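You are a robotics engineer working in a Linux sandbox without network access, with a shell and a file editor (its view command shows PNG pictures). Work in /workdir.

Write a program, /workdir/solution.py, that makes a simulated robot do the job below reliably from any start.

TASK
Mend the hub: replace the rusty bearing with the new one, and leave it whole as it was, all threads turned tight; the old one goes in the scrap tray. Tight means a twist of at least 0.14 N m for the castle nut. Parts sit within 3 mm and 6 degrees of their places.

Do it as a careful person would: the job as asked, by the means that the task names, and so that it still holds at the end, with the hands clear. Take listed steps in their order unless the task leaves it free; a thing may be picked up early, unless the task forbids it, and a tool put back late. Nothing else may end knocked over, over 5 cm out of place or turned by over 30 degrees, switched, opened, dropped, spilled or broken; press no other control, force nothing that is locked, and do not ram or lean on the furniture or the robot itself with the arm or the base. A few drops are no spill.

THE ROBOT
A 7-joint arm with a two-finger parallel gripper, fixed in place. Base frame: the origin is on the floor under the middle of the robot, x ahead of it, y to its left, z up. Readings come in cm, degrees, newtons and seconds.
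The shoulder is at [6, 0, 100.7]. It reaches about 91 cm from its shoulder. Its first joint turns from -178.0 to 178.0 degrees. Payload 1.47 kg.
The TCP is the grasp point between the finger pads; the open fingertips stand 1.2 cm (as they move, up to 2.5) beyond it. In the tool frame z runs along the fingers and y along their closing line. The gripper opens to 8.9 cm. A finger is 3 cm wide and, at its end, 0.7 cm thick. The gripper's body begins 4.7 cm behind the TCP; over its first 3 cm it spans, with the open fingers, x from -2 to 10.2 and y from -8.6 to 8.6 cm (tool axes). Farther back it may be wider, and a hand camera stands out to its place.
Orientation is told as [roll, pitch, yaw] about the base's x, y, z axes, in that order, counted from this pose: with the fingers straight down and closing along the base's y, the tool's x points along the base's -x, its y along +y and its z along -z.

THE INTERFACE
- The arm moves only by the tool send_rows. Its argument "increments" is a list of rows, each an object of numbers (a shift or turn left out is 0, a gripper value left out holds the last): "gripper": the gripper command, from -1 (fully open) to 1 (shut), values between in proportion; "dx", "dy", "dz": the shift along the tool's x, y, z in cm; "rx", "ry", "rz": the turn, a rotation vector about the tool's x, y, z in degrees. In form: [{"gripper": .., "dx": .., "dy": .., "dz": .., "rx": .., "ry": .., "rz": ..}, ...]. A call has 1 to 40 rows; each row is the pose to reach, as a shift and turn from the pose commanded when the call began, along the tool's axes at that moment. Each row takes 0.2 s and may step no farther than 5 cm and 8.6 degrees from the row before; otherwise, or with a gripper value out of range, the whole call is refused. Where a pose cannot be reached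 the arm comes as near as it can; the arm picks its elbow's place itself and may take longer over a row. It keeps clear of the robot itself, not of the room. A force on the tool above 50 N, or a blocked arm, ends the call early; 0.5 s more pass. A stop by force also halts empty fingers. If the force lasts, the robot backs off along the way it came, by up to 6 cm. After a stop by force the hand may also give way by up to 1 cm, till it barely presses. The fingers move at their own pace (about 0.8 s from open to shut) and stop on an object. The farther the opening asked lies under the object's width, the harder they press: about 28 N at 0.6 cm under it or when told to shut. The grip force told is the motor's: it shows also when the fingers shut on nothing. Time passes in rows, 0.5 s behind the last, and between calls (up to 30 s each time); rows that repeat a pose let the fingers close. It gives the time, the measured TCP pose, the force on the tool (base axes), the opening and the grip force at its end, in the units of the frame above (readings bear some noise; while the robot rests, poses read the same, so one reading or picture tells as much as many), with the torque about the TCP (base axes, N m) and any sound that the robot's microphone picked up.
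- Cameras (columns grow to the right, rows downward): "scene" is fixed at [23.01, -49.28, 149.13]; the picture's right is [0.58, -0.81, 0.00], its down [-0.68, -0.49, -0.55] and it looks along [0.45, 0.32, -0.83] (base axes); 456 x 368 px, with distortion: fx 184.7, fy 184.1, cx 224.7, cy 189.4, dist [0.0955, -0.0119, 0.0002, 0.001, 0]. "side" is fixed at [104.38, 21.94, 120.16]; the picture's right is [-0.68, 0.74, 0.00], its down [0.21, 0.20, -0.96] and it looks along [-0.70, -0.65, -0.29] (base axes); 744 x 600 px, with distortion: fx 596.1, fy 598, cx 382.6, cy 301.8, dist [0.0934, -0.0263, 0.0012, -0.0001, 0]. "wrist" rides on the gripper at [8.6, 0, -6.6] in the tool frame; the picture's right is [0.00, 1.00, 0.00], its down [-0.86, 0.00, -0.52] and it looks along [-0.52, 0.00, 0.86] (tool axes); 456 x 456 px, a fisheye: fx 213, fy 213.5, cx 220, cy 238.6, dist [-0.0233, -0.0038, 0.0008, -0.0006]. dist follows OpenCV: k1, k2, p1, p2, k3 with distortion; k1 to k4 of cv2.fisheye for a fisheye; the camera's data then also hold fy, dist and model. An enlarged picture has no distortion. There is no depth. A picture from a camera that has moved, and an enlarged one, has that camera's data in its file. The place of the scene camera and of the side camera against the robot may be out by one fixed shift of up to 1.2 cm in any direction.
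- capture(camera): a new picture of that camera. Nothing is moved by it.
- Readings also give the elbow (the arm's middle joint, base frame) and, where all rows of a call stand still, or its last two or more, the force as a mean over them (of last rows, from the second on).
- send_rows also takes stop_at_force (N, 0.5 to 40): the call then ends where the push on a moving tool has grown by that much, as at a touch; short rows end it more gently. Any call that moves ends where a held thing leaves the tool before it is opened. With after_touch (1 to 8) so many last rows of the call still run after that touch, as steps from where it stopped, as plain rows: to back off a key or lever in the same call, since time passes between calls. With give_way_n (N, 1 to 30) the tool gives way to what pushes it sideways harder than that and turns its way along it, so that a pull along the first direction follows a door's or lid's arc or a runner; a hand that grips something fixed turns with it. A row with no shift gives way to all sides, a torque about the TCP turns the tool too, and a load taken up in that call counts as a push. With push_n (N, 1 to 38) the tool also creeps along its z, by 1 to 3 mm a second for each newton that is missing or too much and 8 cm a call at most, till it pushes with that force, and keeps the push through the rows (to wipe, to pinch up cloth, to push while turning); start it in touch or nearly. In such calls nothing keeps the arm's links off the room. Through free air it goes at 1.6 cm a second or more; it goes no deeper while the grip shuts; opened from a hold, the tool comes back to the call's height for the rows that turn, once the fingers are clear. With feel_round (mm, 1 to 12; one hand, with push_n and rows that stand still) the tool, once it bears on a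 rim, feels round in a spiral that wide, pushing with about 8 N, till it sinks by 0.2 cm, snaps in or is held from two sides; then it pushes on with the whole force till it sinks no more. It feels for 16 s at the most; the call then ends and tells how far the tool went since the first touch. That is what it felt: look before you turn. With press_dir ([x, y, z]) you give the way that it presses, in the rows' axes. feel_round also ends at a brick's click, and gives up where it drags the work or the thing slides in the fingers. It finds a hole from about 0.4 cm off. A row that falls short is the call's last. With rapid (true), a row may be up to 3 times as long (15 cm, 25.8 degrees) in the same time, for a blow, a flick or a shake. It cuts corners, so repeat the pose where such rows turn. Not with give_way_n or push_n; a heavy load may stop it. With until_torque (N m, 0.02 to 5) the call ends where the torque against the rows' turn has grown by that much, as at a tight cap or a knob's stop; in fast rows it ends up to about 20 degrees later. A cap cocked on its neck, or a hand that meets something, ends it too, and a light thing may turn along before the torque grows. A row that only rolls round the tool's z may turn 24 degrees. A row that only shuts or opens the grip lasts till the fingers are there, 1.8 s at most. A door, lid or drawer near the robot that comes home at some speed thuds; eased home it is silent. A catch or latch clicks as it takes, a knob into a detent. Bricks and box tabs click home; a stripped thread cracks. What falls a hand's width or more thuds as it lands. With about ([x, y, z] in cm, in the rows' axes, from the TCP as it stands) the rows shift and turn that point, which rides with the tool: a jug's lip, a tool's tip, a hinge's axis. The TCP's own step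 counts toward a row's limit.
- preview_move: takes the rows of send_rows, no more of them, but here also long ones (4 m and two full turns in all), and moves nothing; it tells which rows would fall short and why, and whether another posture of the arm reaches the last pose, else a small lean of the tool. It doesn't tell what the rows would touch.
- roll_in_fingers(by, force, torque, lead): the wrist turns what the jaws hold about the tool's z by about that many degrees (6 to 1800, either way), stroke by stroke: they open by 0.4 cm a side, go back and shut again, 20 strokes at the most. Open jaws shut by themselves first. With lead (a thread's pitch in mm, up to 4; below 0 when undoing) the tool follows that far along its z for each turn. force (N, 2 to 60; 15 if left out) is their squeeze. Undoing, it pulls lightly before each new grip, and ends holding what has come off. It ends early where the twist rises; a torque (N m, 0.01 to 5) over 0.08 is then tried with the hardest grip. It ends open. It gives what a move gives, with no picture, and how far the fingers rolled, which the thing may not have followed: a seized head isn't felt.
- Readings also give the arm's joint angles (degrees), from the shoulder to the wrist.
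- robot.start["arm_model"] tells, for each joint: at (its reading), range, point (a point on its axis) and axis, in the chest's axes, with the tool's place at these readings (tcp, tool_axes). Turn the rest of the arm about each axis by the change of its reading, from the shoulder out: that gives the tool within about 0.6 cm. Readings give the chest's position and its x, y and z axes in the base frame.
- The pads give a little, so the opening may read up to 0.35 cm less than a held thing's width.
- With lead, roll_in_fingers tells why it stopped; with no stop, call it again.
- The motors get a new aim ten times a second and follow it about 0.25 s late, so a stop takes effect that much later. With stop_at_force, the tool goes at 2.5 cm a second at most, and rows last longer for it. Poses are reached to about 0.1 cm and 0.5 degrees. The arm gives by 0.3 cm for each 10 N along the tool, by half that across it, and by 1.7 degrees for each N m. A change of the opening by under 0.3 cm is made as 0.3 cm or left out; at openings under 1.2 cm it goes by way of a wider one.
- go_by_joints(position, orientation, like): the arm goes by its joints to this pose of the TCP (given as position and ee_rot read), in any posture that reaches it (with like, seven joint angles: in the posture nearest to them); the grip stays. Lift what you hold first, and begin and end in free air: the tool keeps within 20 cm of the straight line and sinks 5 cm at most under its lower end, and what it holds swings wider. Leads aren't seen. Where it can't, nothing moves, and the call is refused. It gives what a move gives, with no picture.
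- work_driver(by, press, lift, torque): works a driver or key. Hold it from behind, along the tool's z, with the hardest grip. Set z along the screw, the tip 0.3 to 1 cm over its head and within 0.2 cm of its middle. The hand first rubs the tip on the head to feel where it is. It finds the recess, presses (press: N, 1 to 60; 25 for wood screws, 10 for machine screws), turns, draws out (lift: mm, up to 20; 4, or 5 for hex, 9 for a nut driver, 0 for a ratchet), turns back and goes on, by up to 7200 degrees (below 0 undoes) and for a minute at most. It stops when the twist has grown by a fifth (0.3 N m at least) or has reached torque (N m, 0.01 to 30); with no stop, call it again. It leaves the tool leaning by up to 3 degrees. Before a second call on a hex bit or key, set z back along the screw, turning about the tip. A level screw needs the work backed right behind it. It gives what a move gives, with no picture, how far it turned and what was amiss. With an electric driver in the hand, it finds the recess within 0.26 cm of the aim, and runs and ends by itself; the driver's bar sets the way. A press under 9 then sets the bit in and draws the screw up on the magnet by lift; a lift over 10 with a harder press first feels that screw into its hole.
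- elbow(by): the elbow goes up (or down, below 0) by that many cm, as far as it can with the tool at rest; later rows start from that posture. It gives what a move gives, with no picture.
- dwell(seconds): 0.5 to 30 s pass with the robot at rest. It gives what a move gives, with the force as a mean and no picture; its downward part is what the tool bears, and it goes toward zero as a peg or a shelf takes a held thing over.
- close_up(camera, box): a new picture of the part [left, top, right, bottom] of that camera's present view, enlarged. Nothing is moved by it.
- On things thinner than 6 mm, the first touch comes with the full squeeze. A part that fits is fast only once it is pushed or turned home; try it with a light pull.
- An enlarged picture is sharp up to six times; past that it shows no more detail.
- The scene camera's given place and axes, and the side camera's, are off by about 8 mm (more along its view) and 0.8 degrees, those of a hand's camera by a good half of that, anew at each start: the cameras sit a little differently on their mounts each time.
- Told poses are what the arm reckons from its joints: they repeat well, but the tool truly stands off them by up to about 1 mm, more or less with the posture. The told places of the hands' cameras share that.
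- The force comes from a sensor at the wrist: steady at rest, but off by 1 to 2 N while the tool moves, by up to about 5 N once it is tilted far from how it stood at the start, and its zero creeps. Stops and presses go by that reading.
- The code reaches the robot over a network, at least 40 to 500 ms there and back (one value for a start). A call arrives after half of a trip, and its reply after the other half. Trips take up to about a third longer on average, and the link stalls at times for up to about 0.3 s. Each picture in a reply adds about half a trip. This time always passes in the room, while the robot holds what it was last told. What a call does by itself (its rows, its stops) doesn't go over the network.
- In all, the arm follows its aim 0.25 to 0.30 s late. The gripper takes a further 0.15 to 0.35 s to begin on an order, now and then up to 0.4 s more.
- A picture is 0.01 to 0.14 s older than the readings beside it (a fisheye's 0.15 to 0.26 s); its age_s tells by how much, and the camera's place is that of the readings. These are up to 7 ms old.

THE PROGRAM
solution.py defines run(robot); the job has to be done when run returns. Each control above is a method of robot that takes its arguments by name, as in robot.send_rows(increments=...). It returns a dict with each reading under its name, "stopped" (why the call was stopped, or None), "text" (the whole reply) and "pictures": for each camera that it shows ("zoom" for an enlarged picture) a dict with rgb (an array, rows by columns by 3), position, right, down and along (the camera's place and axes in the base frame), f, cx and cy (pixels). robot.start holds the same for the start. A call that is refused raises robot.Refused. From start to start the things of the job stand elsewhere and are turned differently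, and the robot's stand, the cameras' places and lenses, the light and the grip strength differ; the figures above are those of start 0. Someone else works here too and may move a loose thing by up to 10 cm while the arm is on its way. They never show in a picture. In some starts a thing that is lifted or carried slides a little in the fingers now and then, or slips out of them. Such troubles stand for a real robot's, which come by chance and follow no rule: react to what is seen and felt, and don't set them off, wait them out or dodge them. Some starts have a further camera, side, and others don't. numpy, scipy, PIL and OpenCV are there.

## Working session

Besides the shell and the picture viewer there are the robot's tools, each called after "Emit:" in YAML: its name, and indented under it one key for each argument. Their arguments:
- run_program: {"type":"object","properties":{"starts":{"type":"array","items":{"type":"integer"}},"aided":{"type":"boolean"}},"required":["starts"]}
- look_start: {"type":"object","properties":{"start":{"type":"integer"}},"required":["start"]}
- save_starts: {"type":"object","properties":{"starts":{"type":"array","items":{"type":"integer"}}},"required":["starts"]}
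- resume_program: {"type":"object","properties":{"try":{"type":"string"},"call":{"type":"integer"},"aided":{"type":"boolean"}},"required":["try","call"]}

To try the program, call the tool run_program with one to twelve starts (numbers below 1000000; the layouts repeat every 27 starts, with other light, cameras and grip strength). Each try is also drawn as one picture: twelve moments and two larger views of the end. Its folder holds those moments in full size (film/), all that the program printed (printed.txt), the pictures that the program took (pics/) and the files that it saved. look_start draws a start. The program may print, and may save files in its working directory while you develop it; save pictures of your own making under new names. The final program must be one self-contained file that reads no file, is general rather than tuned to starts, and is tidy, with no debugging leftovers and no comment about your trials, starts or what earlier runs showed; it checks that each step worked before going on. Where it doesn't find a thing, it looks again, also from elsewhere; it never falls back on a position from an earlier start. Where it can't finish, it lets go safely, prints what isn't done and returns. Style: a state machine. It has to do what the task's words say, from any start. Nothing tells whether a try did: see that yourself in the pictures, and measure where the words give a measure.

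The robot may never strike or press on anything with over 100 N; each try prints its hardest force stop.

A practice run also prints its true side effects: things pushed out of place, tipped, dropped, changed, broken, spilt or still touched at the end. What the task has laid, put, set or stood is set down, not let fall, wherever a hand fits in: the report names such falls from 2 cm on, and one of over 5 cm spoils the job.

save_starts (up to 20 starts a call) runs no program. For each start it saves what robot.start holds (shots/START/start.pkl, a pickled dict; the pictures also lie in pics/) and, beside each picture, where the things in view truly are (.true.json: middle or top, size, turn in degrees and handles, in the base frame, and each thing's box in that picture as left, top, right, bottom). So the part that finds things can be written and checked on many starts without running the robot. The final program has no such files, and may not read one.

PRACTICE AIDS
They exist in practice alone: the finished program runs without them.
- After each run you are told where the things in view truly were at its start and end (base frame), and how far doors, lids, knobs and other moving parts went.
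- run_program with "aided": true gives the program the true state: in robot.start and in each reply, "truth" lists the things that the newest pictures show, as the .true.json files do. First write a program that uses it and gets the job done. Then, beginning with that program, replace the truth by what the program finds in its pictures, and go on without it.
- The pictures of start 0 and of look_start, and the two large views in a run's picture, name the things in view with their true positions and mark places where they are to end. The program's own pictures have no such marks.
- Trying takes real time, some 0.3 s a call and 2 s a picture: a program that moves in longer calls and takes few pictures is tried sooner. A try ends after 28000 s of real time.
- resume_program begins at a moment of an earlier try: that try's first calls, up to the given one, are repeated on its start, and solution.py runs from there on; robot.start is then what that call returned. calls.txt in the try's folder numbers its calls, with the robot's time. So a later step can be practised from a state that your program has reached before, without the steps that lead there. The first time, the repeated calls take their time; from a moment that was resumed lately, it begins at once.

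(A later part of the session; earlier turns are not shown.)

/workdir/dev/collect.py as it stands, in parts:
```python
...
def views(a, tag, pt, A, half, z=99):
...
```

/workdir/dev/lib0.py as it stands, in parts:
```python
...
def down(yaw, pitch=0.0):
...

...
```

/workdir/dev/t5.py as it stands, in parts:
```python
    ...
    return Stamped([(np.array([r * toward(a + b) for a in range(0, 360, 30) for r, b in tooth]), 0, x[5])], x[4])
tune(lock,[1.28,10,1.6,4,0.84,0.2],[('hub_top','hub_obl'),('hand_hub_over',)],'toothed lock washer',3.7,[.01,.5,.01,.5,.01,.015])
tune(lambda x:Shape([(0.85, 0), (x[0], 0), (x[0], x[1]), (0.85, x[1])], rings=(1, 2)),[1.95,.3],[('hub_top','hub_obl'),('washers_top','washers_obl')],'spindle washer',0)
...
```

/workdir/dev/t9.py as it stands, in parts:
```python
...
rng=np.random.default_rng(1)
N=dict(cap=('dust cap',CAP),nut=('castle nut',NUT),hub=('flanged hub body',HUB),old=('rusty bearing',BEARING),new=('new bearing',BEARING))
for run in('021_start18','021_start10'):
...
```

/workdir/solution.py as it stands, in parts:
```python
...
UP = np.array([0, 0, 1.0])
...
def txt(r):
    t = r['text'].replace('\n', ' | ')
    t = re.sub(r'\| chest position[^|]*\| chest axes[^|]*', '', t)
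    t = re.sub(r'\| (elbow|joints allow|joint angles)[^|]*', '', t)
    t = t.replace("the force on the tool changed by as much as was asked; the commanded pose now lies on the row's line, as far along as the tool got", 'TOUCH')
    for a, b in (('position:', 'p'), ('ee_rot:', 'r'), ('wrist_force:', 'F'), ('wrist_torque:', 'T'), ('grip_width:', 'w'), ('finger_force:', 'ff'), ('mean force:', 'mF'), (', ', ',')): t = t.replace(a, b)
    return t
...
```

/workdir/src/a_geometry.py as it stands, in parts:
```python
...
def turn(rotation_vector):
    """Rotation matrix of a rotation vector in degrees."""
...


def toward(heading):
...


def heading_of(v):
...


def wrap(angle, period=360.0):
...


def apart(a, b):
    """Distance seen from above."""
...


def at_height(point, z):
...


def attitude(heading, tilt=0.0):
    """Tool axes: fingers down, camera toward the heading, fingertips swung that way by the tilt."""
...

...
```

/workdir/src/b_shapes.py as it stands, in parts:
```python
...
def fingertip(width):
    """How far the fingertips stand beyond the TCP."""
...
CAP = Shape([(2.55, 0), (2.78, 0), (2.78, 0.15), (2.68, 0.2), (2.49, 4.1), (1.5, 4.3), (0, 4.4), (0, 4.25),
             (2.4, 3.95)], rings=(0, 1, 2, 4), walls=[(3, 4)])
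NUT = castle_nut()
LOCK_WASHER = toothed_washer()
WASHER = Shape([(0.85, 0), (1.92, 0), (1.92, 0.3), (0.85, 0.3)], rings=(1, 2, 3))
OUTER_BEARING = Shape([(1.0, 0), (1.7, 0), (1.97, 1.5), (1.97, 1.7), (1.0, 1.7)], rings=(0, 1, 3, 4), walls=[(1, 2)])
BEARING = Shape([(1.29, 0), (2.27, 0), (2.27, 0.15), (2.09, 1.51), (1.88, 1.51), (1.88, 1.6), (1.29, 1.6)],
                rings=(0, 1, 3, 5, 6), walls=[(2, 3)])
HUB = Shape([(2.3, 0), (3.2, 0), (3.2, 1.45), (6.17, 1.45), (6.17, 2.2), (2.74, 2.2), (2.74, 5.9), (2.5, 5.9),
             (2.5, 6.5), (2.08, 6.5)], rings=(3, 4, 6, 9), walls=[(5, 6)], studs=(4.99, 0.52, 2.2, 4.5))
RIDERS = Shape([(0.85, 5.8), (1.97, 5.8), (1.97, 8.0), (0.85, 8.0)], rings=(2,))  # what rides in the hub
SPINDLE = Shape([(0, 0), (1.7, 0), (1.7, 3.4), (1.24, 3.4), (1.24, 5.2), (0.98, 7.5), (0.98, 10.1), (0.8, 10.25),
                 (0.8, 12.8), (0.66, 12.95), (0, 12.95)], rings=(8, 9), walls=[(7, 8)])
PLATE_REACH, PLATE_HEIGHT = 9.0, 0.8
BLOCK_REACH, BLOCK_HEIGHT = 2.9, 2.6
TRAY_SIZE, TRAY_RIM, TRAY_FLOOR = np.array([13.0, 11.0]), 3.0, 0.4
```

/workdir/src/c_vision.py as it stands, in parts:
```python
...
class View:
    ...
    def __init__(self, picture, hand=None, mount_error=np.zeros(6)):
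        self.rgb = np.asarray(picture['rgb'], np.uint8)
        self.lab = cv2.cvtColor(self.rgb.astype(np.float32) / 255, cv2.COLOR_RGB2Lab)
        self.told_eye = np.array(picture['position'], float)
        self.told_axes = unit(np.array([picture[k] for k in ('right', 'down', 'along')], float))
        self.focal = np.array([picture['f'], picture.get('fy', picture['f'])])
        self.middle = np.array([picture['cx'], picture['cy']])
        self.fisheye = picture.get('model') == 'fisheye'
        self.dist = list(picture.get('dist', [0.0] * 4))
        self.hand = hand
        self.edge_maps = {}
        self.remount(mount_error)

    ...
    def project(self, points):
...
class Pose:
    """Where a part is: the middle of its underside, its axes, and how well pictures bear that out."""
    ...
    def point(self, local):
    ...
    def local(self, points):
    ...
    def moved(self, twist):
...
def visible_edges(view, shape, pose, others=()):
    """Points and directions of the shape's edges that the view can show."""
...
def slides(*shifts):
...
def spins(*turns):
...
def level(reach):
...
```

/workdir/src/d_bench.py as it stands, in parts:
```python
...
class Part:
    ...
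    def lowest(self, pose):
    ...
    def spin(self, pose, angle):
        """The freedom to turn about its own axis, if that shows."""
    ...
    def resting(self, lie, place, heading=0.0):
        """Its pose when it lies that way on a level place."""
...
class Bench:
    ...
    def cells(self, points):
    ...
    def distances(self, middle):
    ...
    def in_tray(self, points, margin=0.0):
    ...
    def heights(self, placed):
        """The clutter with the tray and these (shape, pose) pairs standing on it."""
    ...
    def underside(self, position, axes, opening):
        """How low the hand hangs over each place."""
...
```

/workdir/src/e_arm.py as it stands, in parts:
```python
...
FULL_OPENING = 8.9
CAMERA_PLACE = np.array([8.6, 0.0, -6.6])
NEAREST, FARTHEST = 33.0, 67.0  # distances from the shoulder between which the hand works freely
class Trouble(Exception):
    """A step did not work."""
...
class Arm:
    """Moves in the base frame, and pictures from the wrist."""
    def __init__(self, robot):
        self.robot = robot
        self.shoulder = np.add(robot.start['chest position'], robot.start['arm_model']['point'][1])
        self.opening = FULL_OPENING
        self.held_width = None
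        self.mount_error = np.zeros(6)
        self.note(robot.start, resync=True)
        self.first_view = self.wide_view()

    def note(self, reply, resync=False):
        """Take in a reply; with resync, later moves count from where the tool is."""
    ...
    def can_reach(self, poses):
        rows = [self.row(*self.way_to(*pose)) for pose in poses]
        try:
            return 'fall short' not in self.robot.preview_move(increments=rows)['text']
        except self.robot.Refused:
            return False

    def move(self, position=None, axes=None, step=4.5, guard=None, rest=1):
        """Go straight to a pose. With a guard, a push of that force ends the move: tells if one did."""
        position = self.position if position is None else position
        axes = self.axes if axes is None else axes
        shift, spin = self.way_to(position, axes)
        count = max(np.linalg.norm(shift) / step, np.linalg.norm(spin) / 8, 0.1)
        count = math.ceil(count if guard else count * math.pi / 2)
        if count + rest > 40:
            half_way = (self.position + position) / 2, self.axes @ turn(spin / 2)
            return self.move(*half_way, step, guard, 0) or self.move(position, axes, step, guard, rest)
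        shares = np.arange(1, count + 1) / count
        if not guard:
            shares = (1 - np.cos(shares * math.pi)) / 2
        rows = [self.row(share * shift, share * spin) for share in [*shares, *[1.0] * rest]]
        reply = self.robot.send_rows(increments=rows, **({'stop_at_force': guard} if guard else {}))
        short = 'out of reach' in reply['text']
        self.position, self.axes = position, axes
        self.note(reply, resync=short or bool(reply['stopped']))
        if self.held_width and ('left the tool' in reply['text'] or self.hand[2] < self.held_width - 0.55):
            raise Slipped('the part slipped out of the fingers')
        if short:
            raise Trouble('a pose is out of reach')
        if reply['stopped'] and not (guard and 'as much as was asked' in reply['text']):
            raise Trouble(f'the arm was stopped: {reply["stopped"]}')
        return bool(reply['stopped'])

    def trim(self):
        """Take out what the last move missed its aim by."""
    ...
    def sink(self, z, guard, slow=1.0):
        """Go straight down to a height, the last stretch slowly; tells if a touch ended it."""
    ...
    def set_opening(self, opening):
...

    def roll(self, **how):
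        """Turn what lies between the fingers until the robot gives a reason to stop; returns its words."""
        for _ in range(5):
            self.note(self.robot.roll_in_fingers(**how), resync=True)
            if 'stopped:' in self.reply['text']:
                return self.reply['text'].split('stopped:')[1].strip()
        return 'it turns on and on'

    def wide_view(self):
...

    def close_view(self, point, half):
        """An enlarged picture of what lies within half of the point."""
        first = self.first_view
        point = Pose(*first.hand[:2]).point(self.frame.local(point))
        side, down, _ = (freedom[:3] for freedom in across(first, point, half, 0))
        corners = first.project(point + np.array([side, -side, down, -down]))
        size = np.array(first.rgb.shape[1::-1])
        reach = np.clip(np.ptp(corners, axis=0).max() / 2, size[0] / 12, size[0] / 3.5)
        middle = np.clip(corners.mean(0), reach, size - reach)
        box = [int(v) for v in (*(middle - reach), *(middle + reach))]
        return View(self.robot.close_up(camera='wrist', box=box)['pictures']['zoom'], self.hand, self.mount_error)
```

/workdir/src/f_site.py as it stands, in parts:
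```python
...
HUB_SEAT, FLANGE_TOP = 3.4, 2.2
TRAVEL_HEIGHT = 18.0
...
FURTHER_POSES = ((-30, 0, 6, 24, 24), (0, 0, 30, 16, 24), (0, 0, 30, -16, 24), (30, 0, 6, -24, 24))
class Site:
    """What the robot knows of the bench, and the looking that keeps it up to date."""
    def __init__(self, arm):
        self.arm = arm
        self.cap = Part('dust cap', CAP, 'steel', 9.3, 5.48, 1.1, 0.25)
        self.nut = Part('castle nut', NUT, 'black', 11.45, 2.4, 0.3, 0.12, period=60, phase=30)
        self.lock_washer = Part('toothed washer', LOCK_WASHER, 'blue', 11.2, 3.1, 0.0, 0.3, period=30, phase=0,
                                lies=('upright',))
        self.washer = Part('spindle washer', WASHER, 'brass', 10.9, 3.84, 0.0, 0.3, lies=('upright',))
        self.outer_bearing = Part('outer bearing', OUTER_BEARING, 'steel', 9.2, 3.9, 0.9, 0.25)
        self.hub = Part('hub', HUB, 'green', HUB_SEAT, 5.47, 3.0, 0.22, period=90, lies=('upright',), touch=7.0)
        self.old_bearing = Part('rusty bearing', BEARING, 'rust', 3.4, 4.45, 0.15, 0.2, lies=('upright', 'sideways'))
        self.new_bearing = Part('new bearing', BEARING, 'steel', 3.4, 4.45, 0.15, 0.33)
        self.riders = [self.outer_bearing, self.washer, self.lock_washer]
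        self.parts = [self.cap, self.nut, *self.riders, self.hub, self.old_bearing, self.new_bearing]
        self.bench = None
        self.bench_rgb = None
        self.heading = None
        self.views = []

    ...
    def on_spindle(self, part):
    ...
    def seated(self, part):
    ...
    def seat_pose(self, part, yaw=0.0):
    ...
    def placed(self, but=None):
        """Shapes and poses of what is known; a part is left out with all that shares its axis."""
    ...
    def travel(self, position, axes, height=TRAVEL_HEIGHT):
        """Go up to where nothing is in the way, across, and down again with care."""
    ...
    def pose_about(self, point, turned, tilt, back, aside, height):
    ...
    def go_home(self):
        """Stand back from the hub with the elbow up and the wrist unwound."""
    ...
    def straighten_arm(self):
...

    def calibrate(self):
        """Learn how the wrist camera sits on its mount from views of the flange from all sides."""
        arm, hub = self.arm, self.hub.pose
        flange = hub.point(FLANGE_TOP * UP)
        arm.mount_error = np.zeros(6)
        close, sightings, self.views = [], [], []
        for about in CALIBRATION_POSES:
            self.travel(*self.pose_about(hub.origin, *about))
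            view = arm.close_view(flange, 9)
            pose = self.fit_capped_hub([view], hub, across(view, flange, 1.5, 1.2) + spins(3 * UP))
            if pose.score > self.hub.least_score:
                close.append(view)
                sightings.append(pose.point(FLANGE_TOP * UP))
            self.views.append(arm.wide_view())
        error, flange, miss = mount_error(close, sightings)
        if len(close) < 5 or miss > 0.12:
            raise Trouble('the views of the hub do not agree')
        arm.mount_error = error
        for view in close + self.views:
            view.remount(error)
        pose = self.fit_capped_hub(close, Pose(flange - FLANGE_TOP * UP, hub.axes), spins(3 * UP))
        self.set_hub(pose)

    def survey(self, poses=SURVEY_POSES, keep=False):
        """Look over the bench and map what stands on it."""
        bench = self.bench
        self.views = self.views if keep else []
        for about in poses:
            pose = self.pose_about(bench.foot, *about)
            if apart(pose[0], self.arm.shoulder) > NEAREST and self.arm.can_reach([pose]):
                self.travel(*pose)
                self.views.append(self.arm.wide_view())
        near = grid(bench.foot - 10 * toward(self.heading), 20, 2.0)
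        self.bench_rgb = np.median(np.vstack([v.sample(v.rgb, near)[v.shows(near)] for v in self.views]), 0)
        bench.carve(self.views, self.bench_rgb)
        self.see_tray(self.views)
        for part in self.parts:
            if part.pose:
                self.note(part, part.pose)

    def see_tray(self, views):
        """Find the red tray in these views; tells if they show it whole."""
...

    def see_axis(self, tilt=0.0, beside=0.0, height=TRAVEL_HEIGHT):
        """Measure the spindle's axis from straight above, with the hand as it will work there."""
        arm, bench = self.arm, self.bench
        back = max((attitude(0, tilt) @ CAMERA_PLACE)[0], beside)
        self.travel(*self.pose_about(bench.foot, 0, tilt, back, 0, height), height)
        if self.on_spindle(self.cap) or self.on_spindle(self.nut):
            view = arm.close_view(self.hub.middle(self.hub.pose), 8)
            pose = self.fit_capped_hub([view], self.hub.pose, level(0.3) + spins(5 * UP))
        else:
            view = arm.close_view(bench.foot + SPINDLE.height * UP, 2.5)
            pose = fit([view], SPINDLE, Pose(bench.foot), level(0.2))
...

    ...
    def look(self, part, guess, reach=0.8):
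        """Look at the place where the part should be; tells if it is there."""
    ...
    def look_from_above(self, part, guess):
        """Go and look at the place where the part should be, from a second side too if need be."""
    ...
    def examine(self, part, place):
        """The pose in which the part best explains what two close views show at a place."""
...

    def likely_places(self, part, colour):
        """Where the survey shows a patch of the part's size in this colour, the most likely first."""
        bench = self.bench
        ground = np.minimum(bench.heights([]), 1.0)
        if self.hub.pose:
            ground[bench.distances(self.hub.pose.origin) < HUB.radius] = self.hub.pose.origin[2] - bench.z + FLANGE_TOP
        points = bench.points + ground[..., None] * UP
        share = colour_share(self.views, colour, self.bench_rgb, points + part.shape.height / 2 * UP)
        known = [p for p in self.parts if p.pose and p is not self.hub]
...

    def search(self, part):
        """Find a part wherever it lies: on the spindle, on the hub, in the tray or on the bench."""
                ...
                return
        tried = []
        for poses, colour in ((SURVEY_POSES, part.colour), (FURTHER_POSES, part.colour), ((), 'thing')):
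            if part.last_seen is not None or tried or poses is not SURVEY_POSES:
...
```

```bash
cd /workdir && cat > src/g_hands.py <<'E'
# ---------------------------------------------------------------- handling

LEAST_TILT, MOST_TILT = -12.0, 58.0
FOOT_TILT = 52.0        # only a slanted hand gets down to the spindle's foot
CARRY_HEIGHT = 14.0     # of a carried part's underside
SQUEEZE = 0.8           # the opening asked lies this far under the part's width
MOUNT_STAGES = (13.6, 10.6, 8.0, 5.9, 4.7)
WASHER_STAGES = (8.0, 5.9)  # the hub's heights just before the spindle's tip meets its washers

Way = collections.namedtuple('Way', 'heading tilt spare')


class Hands:
    """Takes parts, carries them and sets them down."""

    def __init__(self, arm, site):
        self.arm, self.site = arm, site
        self.held = None
        self.grasp = None       # the held part's pose in the tool's frame
        self.failed_ways = []

    # -- taking

    @staticmethod
    def width(part, pose, heading):
        if 45 < pose.tilt < 135:
            return float(np.ptp(pose.point(part.shape.points) @ toward(heading + 90)))
        return part.width

    def grip_pose(self, part, pose, heading, tilt):
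        """Where the hand takes a part: by the pads' corner if it is or will be slanted."""
        axes, middle = attitude(heading, tilt), part.middle(pose)
        s, c = axes[2, 0], -axes[2, 2]
        offset = -min(1.05, 0.6 * part.shape.radius) if tilt > 20 or pose.tilt > 45 else 0.0
        tips = part.lowest(pose) + (part.grip_height if pose.tilt < 45 else 0.2)
        depth = fingertip(self.width(part, pose, heading)) + (tips - middle[2] + offset * s + 1.5 * abs(s)) / c
        return middle - axes @ [offset, 0, depth], axes

    def ways(self, part, tilt):
        """Headings and tilts at which the part can be taken, each with what speaks against it."""
        pose, ahead = part.pose, self.site.heading
        makeshift = (0, 25) if part is self.site.hub else (0, 25, 45)
        if 45 < pose.tilt < 135:
            crown = heading_of(pose.axes[:, 2])
            return ([(crown, LEAST_TILT, 0), (crown + 180, MOST_TILT - 4, 0.8)]
                    + [(crown + a, t, 2) for a in range(0, 360, 90) for t in makeshift])
        first = pose.yaw + part.phase if part.period else ahead
        headings = first + np.arange(0, 360, part.period or 15)
        if self.site.on_spindle(part):
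            return [(min(headings, key=lambda h: abs(wrap(h - ahead))), FOOT_TILT if part.shape is BEARING else 0, 0)]
        wanted = LEAST_TILT if pose.tilt > 135 else tilt
        return [(h, t, 2 * (t != wanted)) for h in headings for t in {wanted, *makeshift}]

    def choose_way(self, part, tilt):
        site, bench = self.site, self.site.bench
        grown = bench.grown(site.placed(but=part))
        rated = []
        for heading, slant, drawback in self.ways(part, tilt):
            position, axes = self.grip_pose(part, part.pose, heading, slant)
            drawback += abs(wrap(heading - site.heading)) / 150
            drawback += 3 * sum(apart(position, p) < 1 and np.allclose(axes, a, atol=0.3) for p, a in self.failed_ways)
            for spare in (1.6, 0.8):
                room = bench.room(grown, position, axes, self.width(part, part.pose, heading) + spare)
                rated.append((drawback - room - 0.7 * spare, Way(heading, slant, spare), position, axes))
        unreachable = set()
        for _, way, position, axes in sorted(rated, key=lambda rating: rating[0])[:60]:
            if way[:2] not in unreachable and self.reachable(position, axes):
                return way
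            unreachable.add(way[:2])
        raise Trouble(f'the {part.name} is out of reach')

    def reachable(self, position, axes):
        return self.arm.can_reach([(at_height(position, self.site.bench.z + TRAVEL_HEIGHT), axes), (position, axes)])

    def hover(self, position):
        return at_height(position, min(position[2] + 7, self.site.bench.z + TRAVEL_HEIGHT))

    def aim_at(self, part, tilt):
        """Hover over the part until a look bears out the way in which it is to be taken."""
        arm, site = self.arm, self.site
        if part.pose is None:
            site.search(part)
        if site.on_spindle(part):
            site.see_axis(FOOT_TILT if part.shape is BEARING else 0.0)
        way = self.choose_way(part, tilt)
        for _ in range(4):
            position, axes = self.grip_pose(part, part.pose, *way[:2])
            arm.opening = min(self.width(part, part.pose, way.heading) + way.spare, FULL_OPENING)
            site.travel(self.hover(position), axes)
            if not site.look(part, part.pose):
                site.search(part)
            way = self.choose_way(part, tilt)
            seen_position, seen_axes = self.grip_pose(part, part.pose, *way[:2])
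            if apart(seen_position, arm.position) < 0.9 and np.allclose(seen_axes, arm.axes, atol=0.12):
                return way
        raise Trouble(f'the {part.name} does not stay where it is seen')

    def straddle(self, part, tilt=0.0):
        """Bring the open fingers round the part; returns the width at which they will meet it."""
        arm = self.arm
        way = self.aim_at(part, tilt)
        position, axes = self.grip_pose(part, part.pose, *way[:2])
        width = self.width(part, part.pose, way.heading)
        arm.opening = min(width + way.spare, FULL_OPENING)
        arm.move(at_height(position, arm.position[2]), axes)
        arm.trim()
        if not arm.sink(position[2], guard=3):
            arm.trim()
        elif arm.position[2] < position[2] + 0.45:
            arm.move(arm.position + (0.03 + (fingertip(width) - fingertip(arm.opening)) * -axes[2, 2]) * UP)
        else:
            self.failed_ways.append((position, axes))
            raise Trouble(f'the fingers were stopped above the {part.name}')
        return width

    def pick(self, part, tilt=0.0):
        """Take the part, unscrewing it if it is the nut on its thread, and lift it clear."""
        arm, site = self.arm, self.site
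        width = self.straddle(part, tilt)
        if part is site.nut and site.on_spindle(part):
            grasp = part.resting('upright', np.zeros(3), part.phase)
            grasp = Pose([0, 0, arm.frame.local(part.pose.origin)[2]], attitude(0).T @ grasp.axes)
            reason = arm.roll(by=-1800, force=30, torque=0.5, lead=-THREAD_PITCH)
            if 'still held' not in reason:
                raise Trouble(f'the {part.name} did not come off: {reason}')
        else:
            grasp = Pose(arm.frame.local(part.pose.origin), arm.frame.axes.T @ part.pose.axes)
        arm.set_opening(width - SQUEEZE)
        if abs(arm.hand[2] - width) > 0.45:
            self.failed_ways.append((arm.position, arm.axes))
            raise Trouble(f'the fingers did not close on the {part.name}')
        grasp.origin[1] -= part.middle(grasp)[1]
        self.held, self.grasp, arm.held_width, part.pose = part, grasp, arm.hand[2], None
        self.lift()

    def fetch(self, part, tilt=0.0):
        """Get the part into the hand upright and at this tilt, setting it down in between as often as that takes."""
        for _ in range(6):
            self.pick(part, tilt or 0.0)
            upright = (attitude(0, self.levelling_tilt()) @ self.grasp.axes)[2, 2] > 0.99
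            if upright and (tilt is None or abs(self.levelling_tilt() - tilt) < 5):
                return
            self.park(tilt or 0.0)
        raise Trouble(f'the {part.name} cannot be set upright')

    # -- holding

    def held_pose(self):
        frame = self.arm.frame
        return Pose(frame.point(self.grasp.origin), frame.axes @ self.grasp.axes)

    def check_grasp(self):
        """See how the part sits in the fingers now: most often as before, or lower by its weight."""
        part, guess, frame = self.held, self.held_pose(), self.arm.frame
        x, y, z = frame.axes.T
        view = self.arm.close_view(part.middle(guess), part.shape.radius + 1.5)
        small = slides(0.08 * y) + part.spin(guess, 6)
        best = fit([view], part.shape, guess, slides(0.8 * UP) + small)
        for reach, start in ((0.3, best), (1.5, guess)):
            pose = fit([view], part.shape, start, slides(reach * x, reach * z) + spins(6 * y) + small)
            if pose.score > best.score * (1.25 if part is self.site.nut else 1.03):
                best = pose
        if best.score >= part.least_score:
            self.grasp = Pose(frame.local(best.origin), frame.axes.T @ best.axes)

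    def lift(self):
        """Raise the held part until it clears the spindle."""
        for _ in range(3):
            rise = self.carry_height() + self.site.bench.z - self.arm.position[2]
            if rise < 0.25:
                break
            self.arm.move(self.arm.position + rise * UP, step=2.0)
            self.check_grasp()

    def carry_height(self):
        return max(TRAVEL_HEIGHT, CARRY_HEIGHT + self.arm.hand[0][2] - self.held.lowest(self.held_pose()))

    def levelling_tilt(self):
        """The tilt of the hand that brings the held part nearest to upright."""
        return max(np.arange(LEAST_TILT, MOST_TILT + 0.1, 0.5), key=lambda t: (attitude(0, t) @ self.grasp.axes)[2, 2])

    def hand_pose(self, place, heading, tilt):
        """Where the hand is when the held part stands on the place."""
        axes = attitude(heading, tilt)
        pose = Pose(axes @ self.grasp.origin, axes @ self.grasp.axes)
        return place - at_height(self.held.middle(pose), self.held.lowest(pose)), axes

    # -- setting down

    def descend(self, place, heading, tilt, stages, offset=lambda stage: 0):
        """Lower the held part onto a place, aiming anew at each stage's height; tells how far above it touched."""
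        arm, bench, part = self.arm, self.site.bench, self.held
        position, axes = self.hand_pose(place, heading, tilt)
        height = self.carry_height()
        self.site.travel(at_height(position, bench.z + height), axes, height)
        for stage in stages:
            if arm.sink(self.hand_pose(at_height(place, bench.z + stage), heading, tilt)[0][2], part.touch, slow=1.2):
                break
            self.check_grasp()
            arm.move(at_height(self.hand_pose(place - offset(stage), heading, tilt)[0], arm.position[2]))
            arm.trim()
        else:
            arm.sink(self.hand_pose(place, heading, tilt)[0][2] - 0.8, part.touch, slow=2.0)
        self.check_grasp()
        return part.lowest(self.held_pose()) - place[2]

    def release(self):
        """Open the fingers and draw them off; returns the pose in which the part was left."""
        arm, part, pose = self.arm, self.held, self.held_pose()
        opening, arm.held_width, self.held = arm.held_width + 1.4, None, None
        part.last_seen = pose.origin
        arm.set_opening(opening)
        arm.move(self.hover(arm.position), step=2.0)
        return pose

    def free_spots(self, part):
        """Bare places for the part, the best first: near the hub, and out of the slanted hand's way."""
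        site, bench = self.site, self.site.bench
        taken = bench.heights(site.placed(but=part)) > 0
        goals = [site.seat_pose(site.new_bearing), site.new_bearing.pose, bench.tray]
        for goal in filter(None, goals if part is not site.new_bearing else []):
            pose = self.grip_pose(site.new_bearing, Pose(goal.origin), site.heading, FOOT_TILT)
            taken |= bench.underside(*pose, 6.5) < part.shape.height + 2.5
        if part is not site.hub and site.on_spindle(site.hub):
            for spot in self.free_spots(site.hub)[:1]:
                taken |= bench.distances(spot) < HUB.radius + 1
        clear = cv2.distanceTransform((~taken).astype(np.uint8), cv2.DIST_L2, 5) * bench.CELL - part.shape.radius
        reach = bench.distances(self.arm.shoulder)
        cost = bench.distances(bench.foot) - 5 * np.minimum(clear, 3.5)
        cost[(clear < 0.5) | (reach < NEAREST + 3) | (reach > FARTHEST) | (bench.distances(bench.foot) > 38)] = np.inf
        spots = []
        while np.isfinite(cost.min()) and len(spots) < 40:
            spots.append(bench.points[np.unravel_index(np.argmin(cost), cost.shape)])
            cost[bench.distances(spots[-1]) < 3] = np.inf
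        return spots

    def choose_place(self, places, tilts):
        """The first place and heading with room for the hand at these tilts, else the roomiest."""
        site, part = self.site, self.held
        grown = site.bench.grown(site.placed())
        rated = []
        for rank, place in enumerate(places):
            for turned in (0, 30, -30, 60, -60, 90, -90) if max(tilts) > 20 else (0,):
                heading = site.heading + turned
                poses = [self.hand_pose(place, heading, tilts[0])]
                poses += [self.grip_pose(part, Pose(place), heading, tilt) for tilt in tilts[1:]]
                room = min(site.bench.room(grown, *pose, part.width + 1.6) for pose in poses)
                rated.append((rank / 30 + abs(turned) / 150 - room, place, heading, poses))
        for _, place, heading, poses in sorted(rated, key=lambda rating: rating[0])[:40]:
            if all(self.reachable(*pose) for pose in poses):
                return place, heading
        raise Trouble(f'there is no place for the {part.name}')

    def set_down(self, places, next_tilt=0.0):
        """Set the held part on one of the places, as near upright as the hand can turn it, and look at it."""
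        site, part, tilt = self.site, self.held, self.levelling_tilt()
        place, heading = self.choose_place(places, (tilt, next_tilt))
        if self.descend(place, heading, tilt, [place[2] - site.bench.z + 3.5]) > 1.3:
            site.bench.clutter[site.bench.distances(place) < part.shape.radius + 1] = TRAY_RIM
            raise Trouble(f'something is under the {part.name}')
        pose = self.release()
        if pose.tilt < 12:
            site.look(part, Pose(at_height(pose.origin, place[2]), turn(pose.yaw * UP)))
        site.straighten_arm()

    def park(self, next_tilt=0.0):
        self.set_down(self.free_spots(self.held), next_tilt)

    def washers_offset(self, stage):
        """How far the washers that ride in the held hub lie off its axis, when they are next to be threaded."""
        site, hub = self.site, self.held_pose()
        if self.held is not site.hub or stage not in WASHER_STAGES:
            return 0
        view = self.arm.close_view(hub.point(RIDERS.height * UP), 2.8)
        seen = []
        for part in (site.washer, site.lock_washer):
            guess = Pose(hub.point((part.seat - HUB_SEAT) * UP), hub.axes)
            pose = fit([view], part.shape, guess, level(0.25) + part.spin(guess, 15))
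            if pose.score >= part.least_score:
                seen.append(pose.origin - site.hub.middle(hub))
        return FLAT * np.mean(seen, axis=0) if seen else 0

    def mount(self, rest, tilt=0.0):
        """Lower the held part over the spindle until it comes to rest at this height, and keep hold of it."""
        site, part = self.site, self.held
        site.see_axis(tilt, part.shape.radius + 1.5, self.carry_height())
        heading = site.heading
        if part is site.hub:
            heading += wrap(site.heading - self.held_pose().yaw, part.period)
        stages = [stage for stage in MOUNT_STAGES if stage > rest + 0.6]
        for _ in range(2):
            self.check_grasp()
            if self.descend(site.bench.foot + rest * UP, heading, tilt, stages, self.washers_offset) < 0.45:
                return
            self.lift()
        raise Trouble(f'the {part.name} does not go down on the spindle')

    def lose(self):
        """Note that the held part is gone."""
        self.held.last_seen = self.held_pose().origin
        self.held = self.arm.held_width = None

    def let_go(self):
        """Leave the hand empty, open and clear of everything."""
        arm = self.arm
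        if self.held:
            try:
                self.lift()
                self.park()
            except Slipped:
                self.lose()
            except (Trouble, arm.robot.Refused):
                if self.held:
                    arm.sink(self.site.bench.z, self.held.touch)
                    self.release()
        arm.set_opening(arm.hand[2] + 1.2)
        arm.move(at_height(arm.position, max(arm.position[2], self.site.bench.z + TRAVEL_HEIGHT)), step=2.0)


E
cat > src/h_job.py <<'E'
# --------------------------------------------------------------------- job

ATTEMPTS = 5
NUT_TORQUE = 0.25       # N m; the task asks for at least 0.14
NUT_REST, CAP_REST = 12.4, 9.6  # heights at which they stop before they are turned or pressed home
CAP_PUSH = 25.0


class Job:
    """The state machine. A state checks its own work and names the next; after a trouble it runs again."""

    STEPS = {'find_hub': 'finding the hub',
             'map_bench': 'finding the tray and the new bearing',
             'take_cap_off': 'taking the dust cap off',
             'take_nut_off': 'unscrewing the castle nut',
             'take_hub_off': 'lifting the hub off',
             'scrap_old_bearing': 'laying the rusty bearing in the scrap tray',
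             'seat_new_bearing': 'seating the new bearing',
             'put_hub_on': 'putting the hub back',
             'complete_stack': 'putting the outer bearing and the washers back',
             'start_nut': 'putting the castle nut back',
             'tighten_nut': 'tightening the castle nut',
             'press_cap_on': 'pressing the dust cap on',
             'stand_clear': 'the last look'}

    def __init__(self, robot):
        self.robot = robot
        self.arm = Arm(robot)
        self.site = Site(self.arm)
        self.hands = Hands(self.arm, self.site)

    def run(self):
        state, failures = 'find_hub', collections.Counter()
        while state != 'done':
            try:
                state = getattr(self, state)()
            except (Trouble, self.robot.Refused) as trouble:
                print(f'Trouble with {self.STEPS[state]}: {trouble}')
                failures[state] += 1
                self.recover(trouble)
                if failures[state] == ATTEMPTS:
                    steps = list(self.STEPS.values())
                    print('Not done: ' + '; '.join(steps[steps.index(self.STEPS[state]):-1]))
                    return
        print('The hub is mended.')

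    def recover(self, trouble):
        if isinstance(trouble, Slipped):
            self.hands.lose()
        if self.site.bench:
            try:
                self.hands.let_go()
                self.site.go_home()
            except (Trouble, self.robot.Refused) as further:
                print(f'Trouble with getting clear: {further}')

    def put_aside(self, part):
        self.hands.fetch(part, None)
        self.hands.park()
        if part.pose is None:
            raise Trouble(f'the {part.name} is not where it was set down')

    def put_on(self, part, tilt=0.0):
        """Lay a loose part on its seat, unless it has found its way there already."""
        site, hands = self.site, self.hands
        if part.pose is None:
            site.search(part)
        if not site.seated(part):
            hands.fetch(part, tilt)
            hands.mount(part.seat, tilt)
            pose = hands.release()
            if tilt:
                site.go_home()
            site.look_from_above(part, site.seat_pose(part, pose.yaw))
        if not site.seated(part):
            raise Trouble(f'the {part.name} is not on its seat')

    def find_hub(self):
        self.site.find_hub()
        self.site.calibrate()
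        return 'map_bench'

    def map_bench(self):
        site = self.site
        site.survey(keep=True)
        if site.bench.tray is None:
            site.survey(FURTHER_POSES, keep=True)
        if site.bench.tray is None:
            raise Trouble('the scrap tray was not found')
        site.search(site.new_bearing)
        return 'take_cap_off'

    def take_cap_off(self):
        site = self.site
        self.put_aside(site.cap)
        if not site.look_from_above(site.nut, site.seat_pose(site.nut)):
            site.nut.last_seen = site.bench.foot
        return 'take_nut_off'

    def take_nut_off(self):
        self.put_aside(self.site.nut)
        return 'take_hub_off'

    def take_hub_off(self):
        site = self.site
        self.put_aside(site.hub)
        site.note(site.old_bearing, site.seat_pose(site.old_bearing))
        return 'scrap_old_bearing'

    def scrap_old_bearing(self):
        site, hands, old = self.site, self.hands, self.site.old_bearing
        if old.pose is None:
            site.search(old)
        if not site.bench.in_tray(old.pose.origin):
            hands.fetch(old, None)
            site.see_tray_again(hands.levelling_tilt())
            hands.set_down([site.bench.tray.point([along, 0, TRAY_FLOOR]) for along in (0, 1.5, -1.5)])
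        if old.pose is None or not site.bench.in_tray(old.pose.origin):
            raise Trouble(f'the {old.name} is not seen in the tray')
        return 'seat_new_bearing'

    def seat_new_bearing(self):
        self.put_on(self.site.new_bearing, FOOT_TILT)
        return 'put_hub_on'

    def put_hub_on(self):
        self.put_on(self.site.hub)
        return 'complete_stack'

    def complete_stack(self):
        """The outer bearing and the washers ride on with the hub; one that fell off is put back by itself."""
        site = self.site
        for part in site.riders:
            if not site.look_from_above(part, site.seat_pose(part)):
                self.put_on(part)
        return 'start_nut'

    def start_nut(self):
        site, hands, nut = self.site, self.hands, self.site.nut
        if nut.pose is None:
            site.search(nut)
        if not site.on_spindle(nut):
            hands.fetch(nut)
            hands.mount(NUT_REST)
            self.arm.roll(by=360, force=20, torque=NUT_TORQUE, lead=THREAD_PITCH, calls=1)
            nut.pose = hands.release()
        return 'tighten_nut'

    def tighten_nut(self):
        site, arm, nut = self.site, self.arm, self.site.nut
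        if not site.look_from_above(nut, site.seat_pose(nut).moved(np.r_[0.4 * UP, 0, 0, 0])):
            return 'start_nut'
        self.hands.straddle(nut)
        reason = arm.roll(by=1800, force=20, torque=NUT_TORQUE, lead=THREAD_PITCH)
        arm.move(self.hands.hover(arm.position), step=2.0)
        site.look_from_above(nut, site.seat_pose(nut))
        if 'rose to the torque' not in reason or not site.seated(nut):
            raise Trouble(f'the {nut.name} is not tight on its seat: {reason}')
        return 'press_cap_on'

    def press_cap_on(self):
        site, arm, hands, cap = self.site, self.arm, self.hands, self.site.cap
        hands.fetch(cap)
        hands.mount(CAP_REST)
        arm.move(arm.position - 2 * UP, step=0.1, guard=CAP_PUSH)
        clicked = 'snap' in arm.reply['text']
        hands.release()
        site.look_from_above(cap, site.seat_pose(cap))
        if not (clicked and site.seated(cap)):
            raise Trouble(f'the {cap.name} has not clicked home')
        return 'stand_clear'

    def stand_clear(self):
        self.site.go_home()
        return 'done'


def run(robot):
    Job(robot).run()
E
python - <<'E'
p='/workdir/src/f_site.py'; s=open(p).read()
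s=s.replace('''    def see_axis(self''','''    def see_tray_again(self, tilt):
        """Make sure of the tray's place, looking past what the hand holds."""
        back = (attitude(0, tilt) @ CAMERA_PLACE)[0] + 7
        pose = self.pose_about(self.bench.tray.origin, 0, tilt, back, 0, TRAVEL_HEIGHT + 4)
        if self.arm.can_reach([pose]):
            self.travel(*pose)
            if self.see_tray([self.arm.wide_view()]):
                return
        self.bench.tray = None
        self.survey()
        if self.bench.tray is None:
            raise Trouble('the scrap tray was not found')

    def see_axis(self''')
s=s.replace('''        tried = []
        for poses, colour''','''        elif part.last_seen is not None:
            pose = self.examine(part, self.ground()[self.bench.cells(part.last_seen)])
            if pose.score >= part.least_score:
                return self.note(part, pose)
        tried = []
        for poses, colour''')
s=s.replace('''    def likely_places(self, part, colour):
        """Where the survey shows a patch of the part's size in this colour, the most likely first."""
        bench = self.bench
        ground = np.minimum(bench.heights([]), 1.0)
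        if self.hub.pose:
            ground[bench.distances(self.hub.pose.origin) < HUB.radius] = self.hub.pose.origin[2] - bench.z + FLANGE_TOP
        points = bench.points + ground[..., None] * UP
''','''    def ground(self):
        """The places on which a dropped part may lie."""
        bench = self.bench
        points = bench.points + np.minimum(bench.heights([]), TRAY_FLOOR)[..., None] * UP
        if self.hub.pose:
            points[bench.distances(self.hub.pose.origin) < HUB.radius, 2] = self.hub.pose.origin[2] + FLANGE_TOP
        return points

    def likely_places(self, part, colour):
        """Where the survey shows a patch of the part's size in this colour, the most likely first."""
        bench, points = self.bench, self.ground()
''')
open(p,'w').write(s)
p='/workdir/src/e_arm.py'; s=open(p).read()
s=s.replace('''    def roll(self, **how):''','''    def roll(self, calls=5, **how):''').replace('for _ in range(5):\n            self.note(self.robot.roll','for _ in range(calls):\n            self.note(self.robot.roll')
open(p,'w').write(s)
p='/workdir/src/b_shapes.py'; s=open(p).read()
s=s.replace('''PLATE_REACH,''','''THREAD_PITCH = 1.5  # mm
PLATE_REACH,''')
open(p,'w').write(s)
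E
cat > dev/tail.py <<'E'


# ================= development only
import re, time, pickle, builtins, traceback
DEV = dict(drop=None, save=True)
#OPTIONS
LOG = open('log.txt', 'w')
def log(*a): builtins.print(*a, file=LOG, flush=True)
def print(*a):
    log('PRINT', *a); builtins.print(*a)
np.set_printoptions(precision=2, suppress=True, linewidth=200)
TRUTH, SHOTS, J = {}, [], [None]
TN = {id(CAP): ['dust cap'], id(NUT): ['castle nut'], id(HUB): ['flanged hub body'], id(BEARING): ['rusty bearing', 'new bearing'],
      id(WASHER): ['spindle washer'], id(LOCK_WASHER): ['toothed lock washer'], id(OUTER_BEARING): ['outer bearing']}
SN = {id(CAP): 'cap', id(NUT): 'nut', id(HUB): 'hub', id(BEARING): 'brg', id(WASHER): 'washer', id(LOCK_WASHER): 'lock', id(OUTER_BEARING): 'outer', id(SPINDLE): 'spindle'}
def short(r):
    t = r['text'].replace('\n', ' | ')
    t = re.sub(r'\| (chest position|chest axes|elbow|joints allow|picture)[^|]*', '', t)
    t = re.sub(r"the force on the tool changed by as much as was asked[^|]*", 'TOUCH', t)
    for a, b in (('position:', 'p'), ('ee_rot:', 'r'), ('wrist_force:', 'F'), ('wrist_torque:', 'T'), ('grip_width:', 'w'), ('finger_force:', 'ff'), ('mean force:', 'mF'), ('joint angles:', 'j'), (', ', ','), (' | ', ' ')): t = t.replace(a, b)
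    return t
class Spy:
    def __init__(s, robot): s.r = robot; s.start = robot.start; s.Refused = robot.Refused; s.take(robot.start)
    def take(s, r):
        for t in r.get('truth') or []: TRUTH[t['name']] = t
    def __getattr__(s, name):
        def call(**kw):
            try: r = getattr(s.r, name)(**kw)
            except s.Refused as e:
                log('  REFUSED', name, e); raise
            s.take(r)
            if name == 'preview_move':
                if 'fall short' in r['text']: log('  preview:', r['text'][:160].replace('\n', ' '))
            elif name not in ('capture', 'close_up'):
                log('  ' + name[:4], len(kw.get('increments', [])), kw.get('stop_at_force', ''), short(r))
            return r
        return call
def err(shape, pose):
    c = pose.point(shape.height / 2 * UP)
    ts = [TRUTH[n] for n in TN.get(id(shape), []) if n in TRUTH]
    if not ts: return ''
    t = min(ts, key=lambda t: np.linalg.norm(c - t['centre']))
    return 'err %s true tilt %s yaw %s' % (c - t['centre'], t['tilt'], t['yaw'])
_fit = fit
def fit(views, shape, pose, freedoms, others=(), rounds=4):
    p = _fit(views, shape, pose, freedoms, others, rounds)
    who = traceback.extract_stack(limit=2)[0].name
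    log('    fit', who, SN[id(shape)], 's %.3f' % p.score, p.origin, 'moved', p.origin - pose.origin, 'tilt %.0f yaw %.0f' % (p.tilt, p.yaw), err(shape, p), '#%d' % getattr(views[0], 'n', -1))
    for v in views: v.fits = getattr(v, 'fits', []) + [(shape, p, others)]
    return p
def wrap_view(name):
    f = getattr(Arm, name)
    def g(self, *a):
        v = f(self, *a); v.n = len(SHOTS); v.tag = STATE[0]; v.truth = dict(TRUTH); SHOTS.append(v); return v
    setattr(Arm, name, g)
STATE = ['start']
wrap_view('close_view'); wrap_view('wide_view')
def trace(cls, name):
    f = getattr(cls, name)
    def g(self, *a, **k):
        if cls is Job and name in Job.STEPS: STATE[0] = name
        show = lambda x: x.name if isinstance(x, Part) else ('Pose%s' % x.origin if isinstance(x, Pose) else ('[%d]' % len(x) if isinstance(x, list) else ('' if callable(x) else str(x)[:60])))
        log('STATE' if cls is Job else ' >', name, *map(show, a), 't', J[0].arm.reply['t'] if J[0] else '')
        r = f(self, *a, **k)
        if name in ('choose_way', 'choose_place', 'descend', 'see_tray', 'likely_places'): log(' <', name, r if name != 'likely_places' else np.array(r[:6]).round(1).tolist())
        if name == 'see_tray' and r: log('   tray', self.bench.tray.origin, self.bench.tray.yaw, TRUTH.get('scrap'))
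        if name in ('calibrate', 'see_axis'): log('   foot', self.bench.foot, 'heading', self.heading, 'mount', self.arm.mount_error)
        return r
    setattr(cls, name, g)
for n in list(Job.STEPS) + ['recover']: trace(Job, n)
for n in 'calibrate survey see_tray see_axis search examine likely_places go_home look_from_above'.split(): trace(Site, n)
for n in 'choose_way straddle pick lift descend release choose_place mount let_go'.split(): trace(Hands, n)
#HOOKS
def dump(job):
    ims = []
    for v in SHOTS:
        im = v.rgb.copy(); fits = getattr(v, 'fits', [])
        s = 300 / im.shape[0]; im = cv2.resize(im, None, fx=s, fy=s, interpolation=cv2.INTER_AREA)
        for sh in {id(f[0]) for f in fits}:
            shape, p, o = max((f for f in fits if id(f[0]) == sh), key=lambda f: f[1].score)
            for u, w in (v.project(visible_edges(v, shape, p, o)[0]) + 0.5) * s - 0.5: cv2.circle(im, (int(u * 16), int(w * 16)), 10, (255, 0, 255), -1, cv2.LINE_AA, 4)
        cv2.putText(im, '%d %s %s' % (v.n, v.tag, '%.2f' % max(f[1].score for f in fits) if fits else ''), (3, 13), 0, 0.42, (0, 255, 255), 1)
        ims.append(cv2.imencode('.jpg', im[:, :, ::-1])[1].tobytes())
    data = dict(ims=ims)
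    if job.site.bench: data.update(heights=job.site.bench.heights(job.site.placed()), foot=job.site.bench.foot, heading=job.site.heading, bench_rgb=job.site.bench_rgb)
    if DEV['save']:
        data['views'] = [dict(png=cv2.imencode('.jpg', v.rgb, [cv2.IMWRITE_JPEG_QUALITY, 97, cv2.IMWRITE_JPEG_SAMPLING_FACTOR, cv2.IMWRITE_JPEG_SAMPLING_FACTOR_444])[1].tobytes(), tag=v.tag, truth=v.truth,
                              fits=[(SN[id(sh)], p.origin, p.axes, p.score) for sh, p, o in getattr(v, 'fits', [])],
                              state={k: x for k, x in v.__dict__.items() if k not in ('rgb', 'lab', 'edge_maps', 'fits', 'truth')}) for v in SHOTS]
    pickle.dump(data, open('shots.pkl', 'wb'))
def run(robot):
    t0 = time.process_time()
    job = J[0] = Job(Spy(robot))
    try: job.run()
    except Exception:
        log(traceback.format_exc()); builtins.print(traceback.format_exc()[-600:])
    log('END t', job.arm.reply['t'], 'cpu', round(time.process_time() - t0), 'views', len(SHOTS))
    dump(job)
E
cat > build.py <<'E'
import sys, glob
s = ''.join(open(f).read() for f in sorted(glob.glob('/workdir/src/*.py')))
if len(sys.argv) > 1:
    t = open('/workdir/dev/tail.py').read()
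    if len(sys.argv) > 2: t = t.replace('#HOOKS', open(sys.argv[2]).read())
    s += t
compile(s, 'solution.py', 'exec')
open('/workdir/solution.py', 'w').write(s)
print(len(s.splitlines()), 'lines')
E
python build.py dev && python -m pyflakes solution.py 2>/dev/null | head; python -c "
import os; os.chdir('/tmp'); exec(open('/workdir/solution.py').read())"
```

```text
1616 lines
```

Emit:
run_program:
  starts: [10]
  aided: true

```text
start 10: the program ran to its end; ended at 132 s after 107 calls; force stops 0; side effects: none; picture: runs/023_start10/film.png
truly, at the start (base frame, cm): new bearing middle [43.8, -31.6, 74.8], turned -38.0 degrees; flanged hub body middle [65.8, -30.4, 80.6], turned -135.0 degrees; dust cap middle [65.8, -30.4, 85.5], turned -135.0 degrees; scrap top [55.3, -42.9, 74.4], turned -148.0 degrees; finned cylinder middle [40.3, -19.1, 77.3], turned -45.0 degrees
truly, at the end (base frame, cm): new bearing middle [43.8, -31.6, 74.8], turned -38.0 degrees; flanged hub body middle [65.8, -30.4, 80.6], turned -135.0 degrees; dust cap middle [65.8, -30.4, 85.5], turned -135.0 degrees; scrap top [55.3, -42.9, 74.4], turned -148.0 degrees; finned cylinder middle [40.3, -19.1, 77.3], turned -45.0 degrees; copper head gasket middle [67.2, 2.2, 74.1], turned -125.0 degrees
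Trouble with finding the hub: a pose is out of reach
Trouble with finding the hub: a pose is out of reach
Trouble with finding the hub: a pose is out of reach
Trouble with finding the hub: a pose is out of reach
Trouble with finding the hub: a pose is out of reach
Not done: finding the hub; finding the tray and the new bearing; taking the dust cap off; unscrewing the castle nut; lifting the hub off; laying the rusty bearing in the scrap tray; seating the new bearing; putting the hub back; putting the outer bearing and the washers back; putting the castle nut back; tightening the castle nut; pressing the dust cap on
```

```bash
cd /workdir && head -32 runs/023_start10/log.txt | cut -c1-330; wc -l src/*
```

```text
STATE find_hub t 0.0
  go_b 0  t: 4.1 p [44.41,-19.9,108.0] r [-0.2,34.9,152.5] F [0.4,-0.7,-0.3] T [0.07,0.03,0.06] w 8.88 ff 0.1 j [-64.4,-39.8,30.9,141.4,34.9,42.5,-25.7] 
    fit fit_capped_hub hub s 0.428 [ 65.79 -30.28  77.01] moved [ 0.79 -0.28 -0.39] tilt 0 yaw -58 err [-0.01  0.12 -0.34] true tilt 0 yaw -135.0 #2
    fit fit_capped_hub hub s 0.426 [ 65.8  -30.28  76.99] moved [ 0.01 -0.   -0.02] tilt 0 yaw -58 err [-0.    0.12 -0.36] true tilt 0 yaw -135.0 #2
    fit fit_capped_hub hub s 0.361 [ 65.83 -30.28  76.86] moved [ 0.83 -0.28 -0.54] tilt 0 yaw -27 err [ 0.03  0.12 -0.49] true tilt 0 yaw -135.0 #2
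    fit fit_capped_hub hub s 0.363 [ 65.83 -30.29  76.86] moved [ 0. -0. -0.] tilt 0 yaw -26 err [ 0.03  0.11 -0.49] true tilt 0 yaw -135.0 #2
    fit fit_capped_hub hub s 0.423 [ 65.79 -30.27  77.02] moved [ 0.79 -0.27 -0.38] tilt 0 yaw 8 err [-0.01  0.13 -0.33] true tilt 0 yaw -135.0 #2
    fit fit_capped_hub hub s 0.422 [ 65.81 -30.27  76.99] moved [ 0.02 -0.01 -0.03] tilt 0 yaw 8 err [ 0.01  0.13 -0.36] true tilt 0 yaw -135.0 #2
 > calibrate t 4.1
  send 8  t: 6.7 p [52.42,-9.16,107.52] r [0.0,20.3,122.6] F [0.2,-0.7,0.3] T [0.11,0.02,0.02] w 8.88 ff 0.0 j [-87.0,-38.0,64.0,115.5,24.6,66.3,27.3] 
    fit fit_capped_hub hub s 0.375 [ 65.86 -30.27  76.66] moved [ 0.06  0.01 -0.33] tilt 0 yaw -56 err [ 0.06  0.13 -0.69] true tilt 0 yaw -135.0 #3
    fit fit_capped_hub hub s 0.386 [ 65.82 -30.2   76.85] moved [-0.04  0.06  0.19] tilt 0 yaw -56 err [ 0.02  0.2  -0.5 ] true tilt 0 yaw -135.0 #3
  send 7  t: 9.0 p [53.98,-11.77,99.58] r [0.1,50.0,122.5] F [1.2,-1.0,-0.1] T [0.08,0.1,-0.03] w 8.88 ff 0.1 j [-85.4,-55.2,78.5,140.3,31.2,23.8,34.3] 
    fit fit_capped_hub hub s 0.366 [ 65.89 -30.56  76.9 ] moved [ 0.09 -0.29 -0.09] tilt 0 yaw -57 err [ 0.09 -0.16 -0.45] true tilt 0 yaw -135.0 #5
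    fit fit_capped_hub hub s 0.380 [ 65.88 -30.56  76.94] moved [-0.    0.01  0.04] tilt 0 yaw -57 err [ 0.08 -0.16 -0.41] true tilt 0 yaw -135.0 #5
  send 17  t: 13.2 p [51.44,-30.01,101.6] r [0.1,14.8,-167.6] F [0.1,-0.2,0.1] T [0.02,0.01,0.01] w 8.88 ff 0.1 j [-74.7,6.8,39.1,105.7,7.7,59.2,-52.0] 
    fit fit_capped_hub hub s 0.466 [ 65.55 -30.4   76.86] moved [-0.25 -0.12 -0.12] tilt 0 yaw -58 err [-0.25  0.   -0.49] true tilt 0 yaw -135.0 #7
    fit fit_capped_hub hub s 0.432 [ 65.57 -30.39  76.86] moved [ 0.02  0.   -0.01] tilt 0 yaw -58 err [-0.23  0.01 -0.49] true tilt 0 yaw -135.0 #7
  send 16  t: 17.3 p [60.49,-21.81,95.59] r [0.0,30.2,122.6] F [0.4,-1.2,-0.8] T [0.09,0.02,0.03] w 8.88 ff 0.0 j [-52.5,12.0,37.4,114.8,-43.7,39.6,70.7] 
    fit fit_capped_hub hub s 0.372 [ 65.72 -30.42  76.8 ] moved [-0.08 -0.14 -0.19] tilt 0 yaw -60 err [-0.08 -0.02 -0.55] true tilt 0 yaw -135.0 #9
    fit fit_capped_hub hub s 0.377 [ 65.75 -30.42  76.78] moved [ 0.02  0.   -0.02] tilt 0 yaw -59 err [-0.05 -0.02 -0.57] true tilt 0 yaw -135.0 #9
  send 7  t: 19.6 p [61.26,-23.0,97.57] r [0.1,0.1,122.6] F [0.2,0.0,-0.1] T [0.0,0.03,0.0] w 8.88 ff 0.0 j [-52.1,30.5,40.1,81.4,-19.9,75.3,46.6] 
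    fit fit_capped_hub hub s 0.372 [ 65.58 -30.12  76.88] moved [-0.22  0.16 -0.11] tilt 0 yaw -56 err [-0.22  0.28 -0.47] true tilt 0 yaw -135.0 #11
    fit fit_capped_hub hub s 0.372 [ 65.58 -30.12  76.88] moved [ 0.  0. -0.] tilt 0 yaw -56 err [-0.22  0.28 -0.47] true tilt 0 yaw -135.0 #11
  send 16  t: 22.6 p [69.56,-18.26,100.8] r [1.2,12.2,66.5] F [0.3,-0.7,0.6] T [0.12,0.06,-0.01] w 8.88 ff 0.0 j [-15.7,57.5,19.6,23.7,-28.5,104.2,103.4] out of reach,approached as far as the arm can: row 11 (row 11: the arm is stretched; short by 0.5 cm and 2.0 degrees) 
PRINT Trouble with finding the hub: a pose is out of reach
STATE recover a pose is out of reach t 22.6
 > let_go t 22.6
  send 3  t: 23.8 p [69.52,-18.25,100.71] r [1.4,12.2,66.6] F [1.0,-0.3,-0.2] mF [0.83,-0.44,-0.12] T [0.04,0.15,-0.02] w 8.88 ff 0.0 j [-15.7,57.6,19.6,23.8,-28.4,104.3,103.4] 
  send 2  t: 24.8 p [69.52,-18.25,100.71] r [1.4,12.2,66.6] F [0.9,-0.8,0.0] mF [0.78,-0.46,-0.14] T [0.11,0.13,-0.03] w 8.88 ff 0.1 j [-15.7,57.6,19.6,23.8,-28.4,104.3,103.4] 
 > go_home t 24.8
  send 9  t: 27.2 p [52.36,-9.15,107.61] r [1.5,12.2,66.5] F [0.1,-0.4,0.0] T [0.06,0.01,0.0] w 8.88 ff 0.1 j [-31.9,3.2,27.3,95.4,-12.5,87.3,110.3] 
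   71 src/a_geometry.py
  151 src/b_shapes.py
  232 src/c_vision.py
  114 src/d_bench.py
  136 src/e_arm.py
  316 src/f_site.py
  319 src/g_hands.py
  179 src/h_job.py
 1518 total
```

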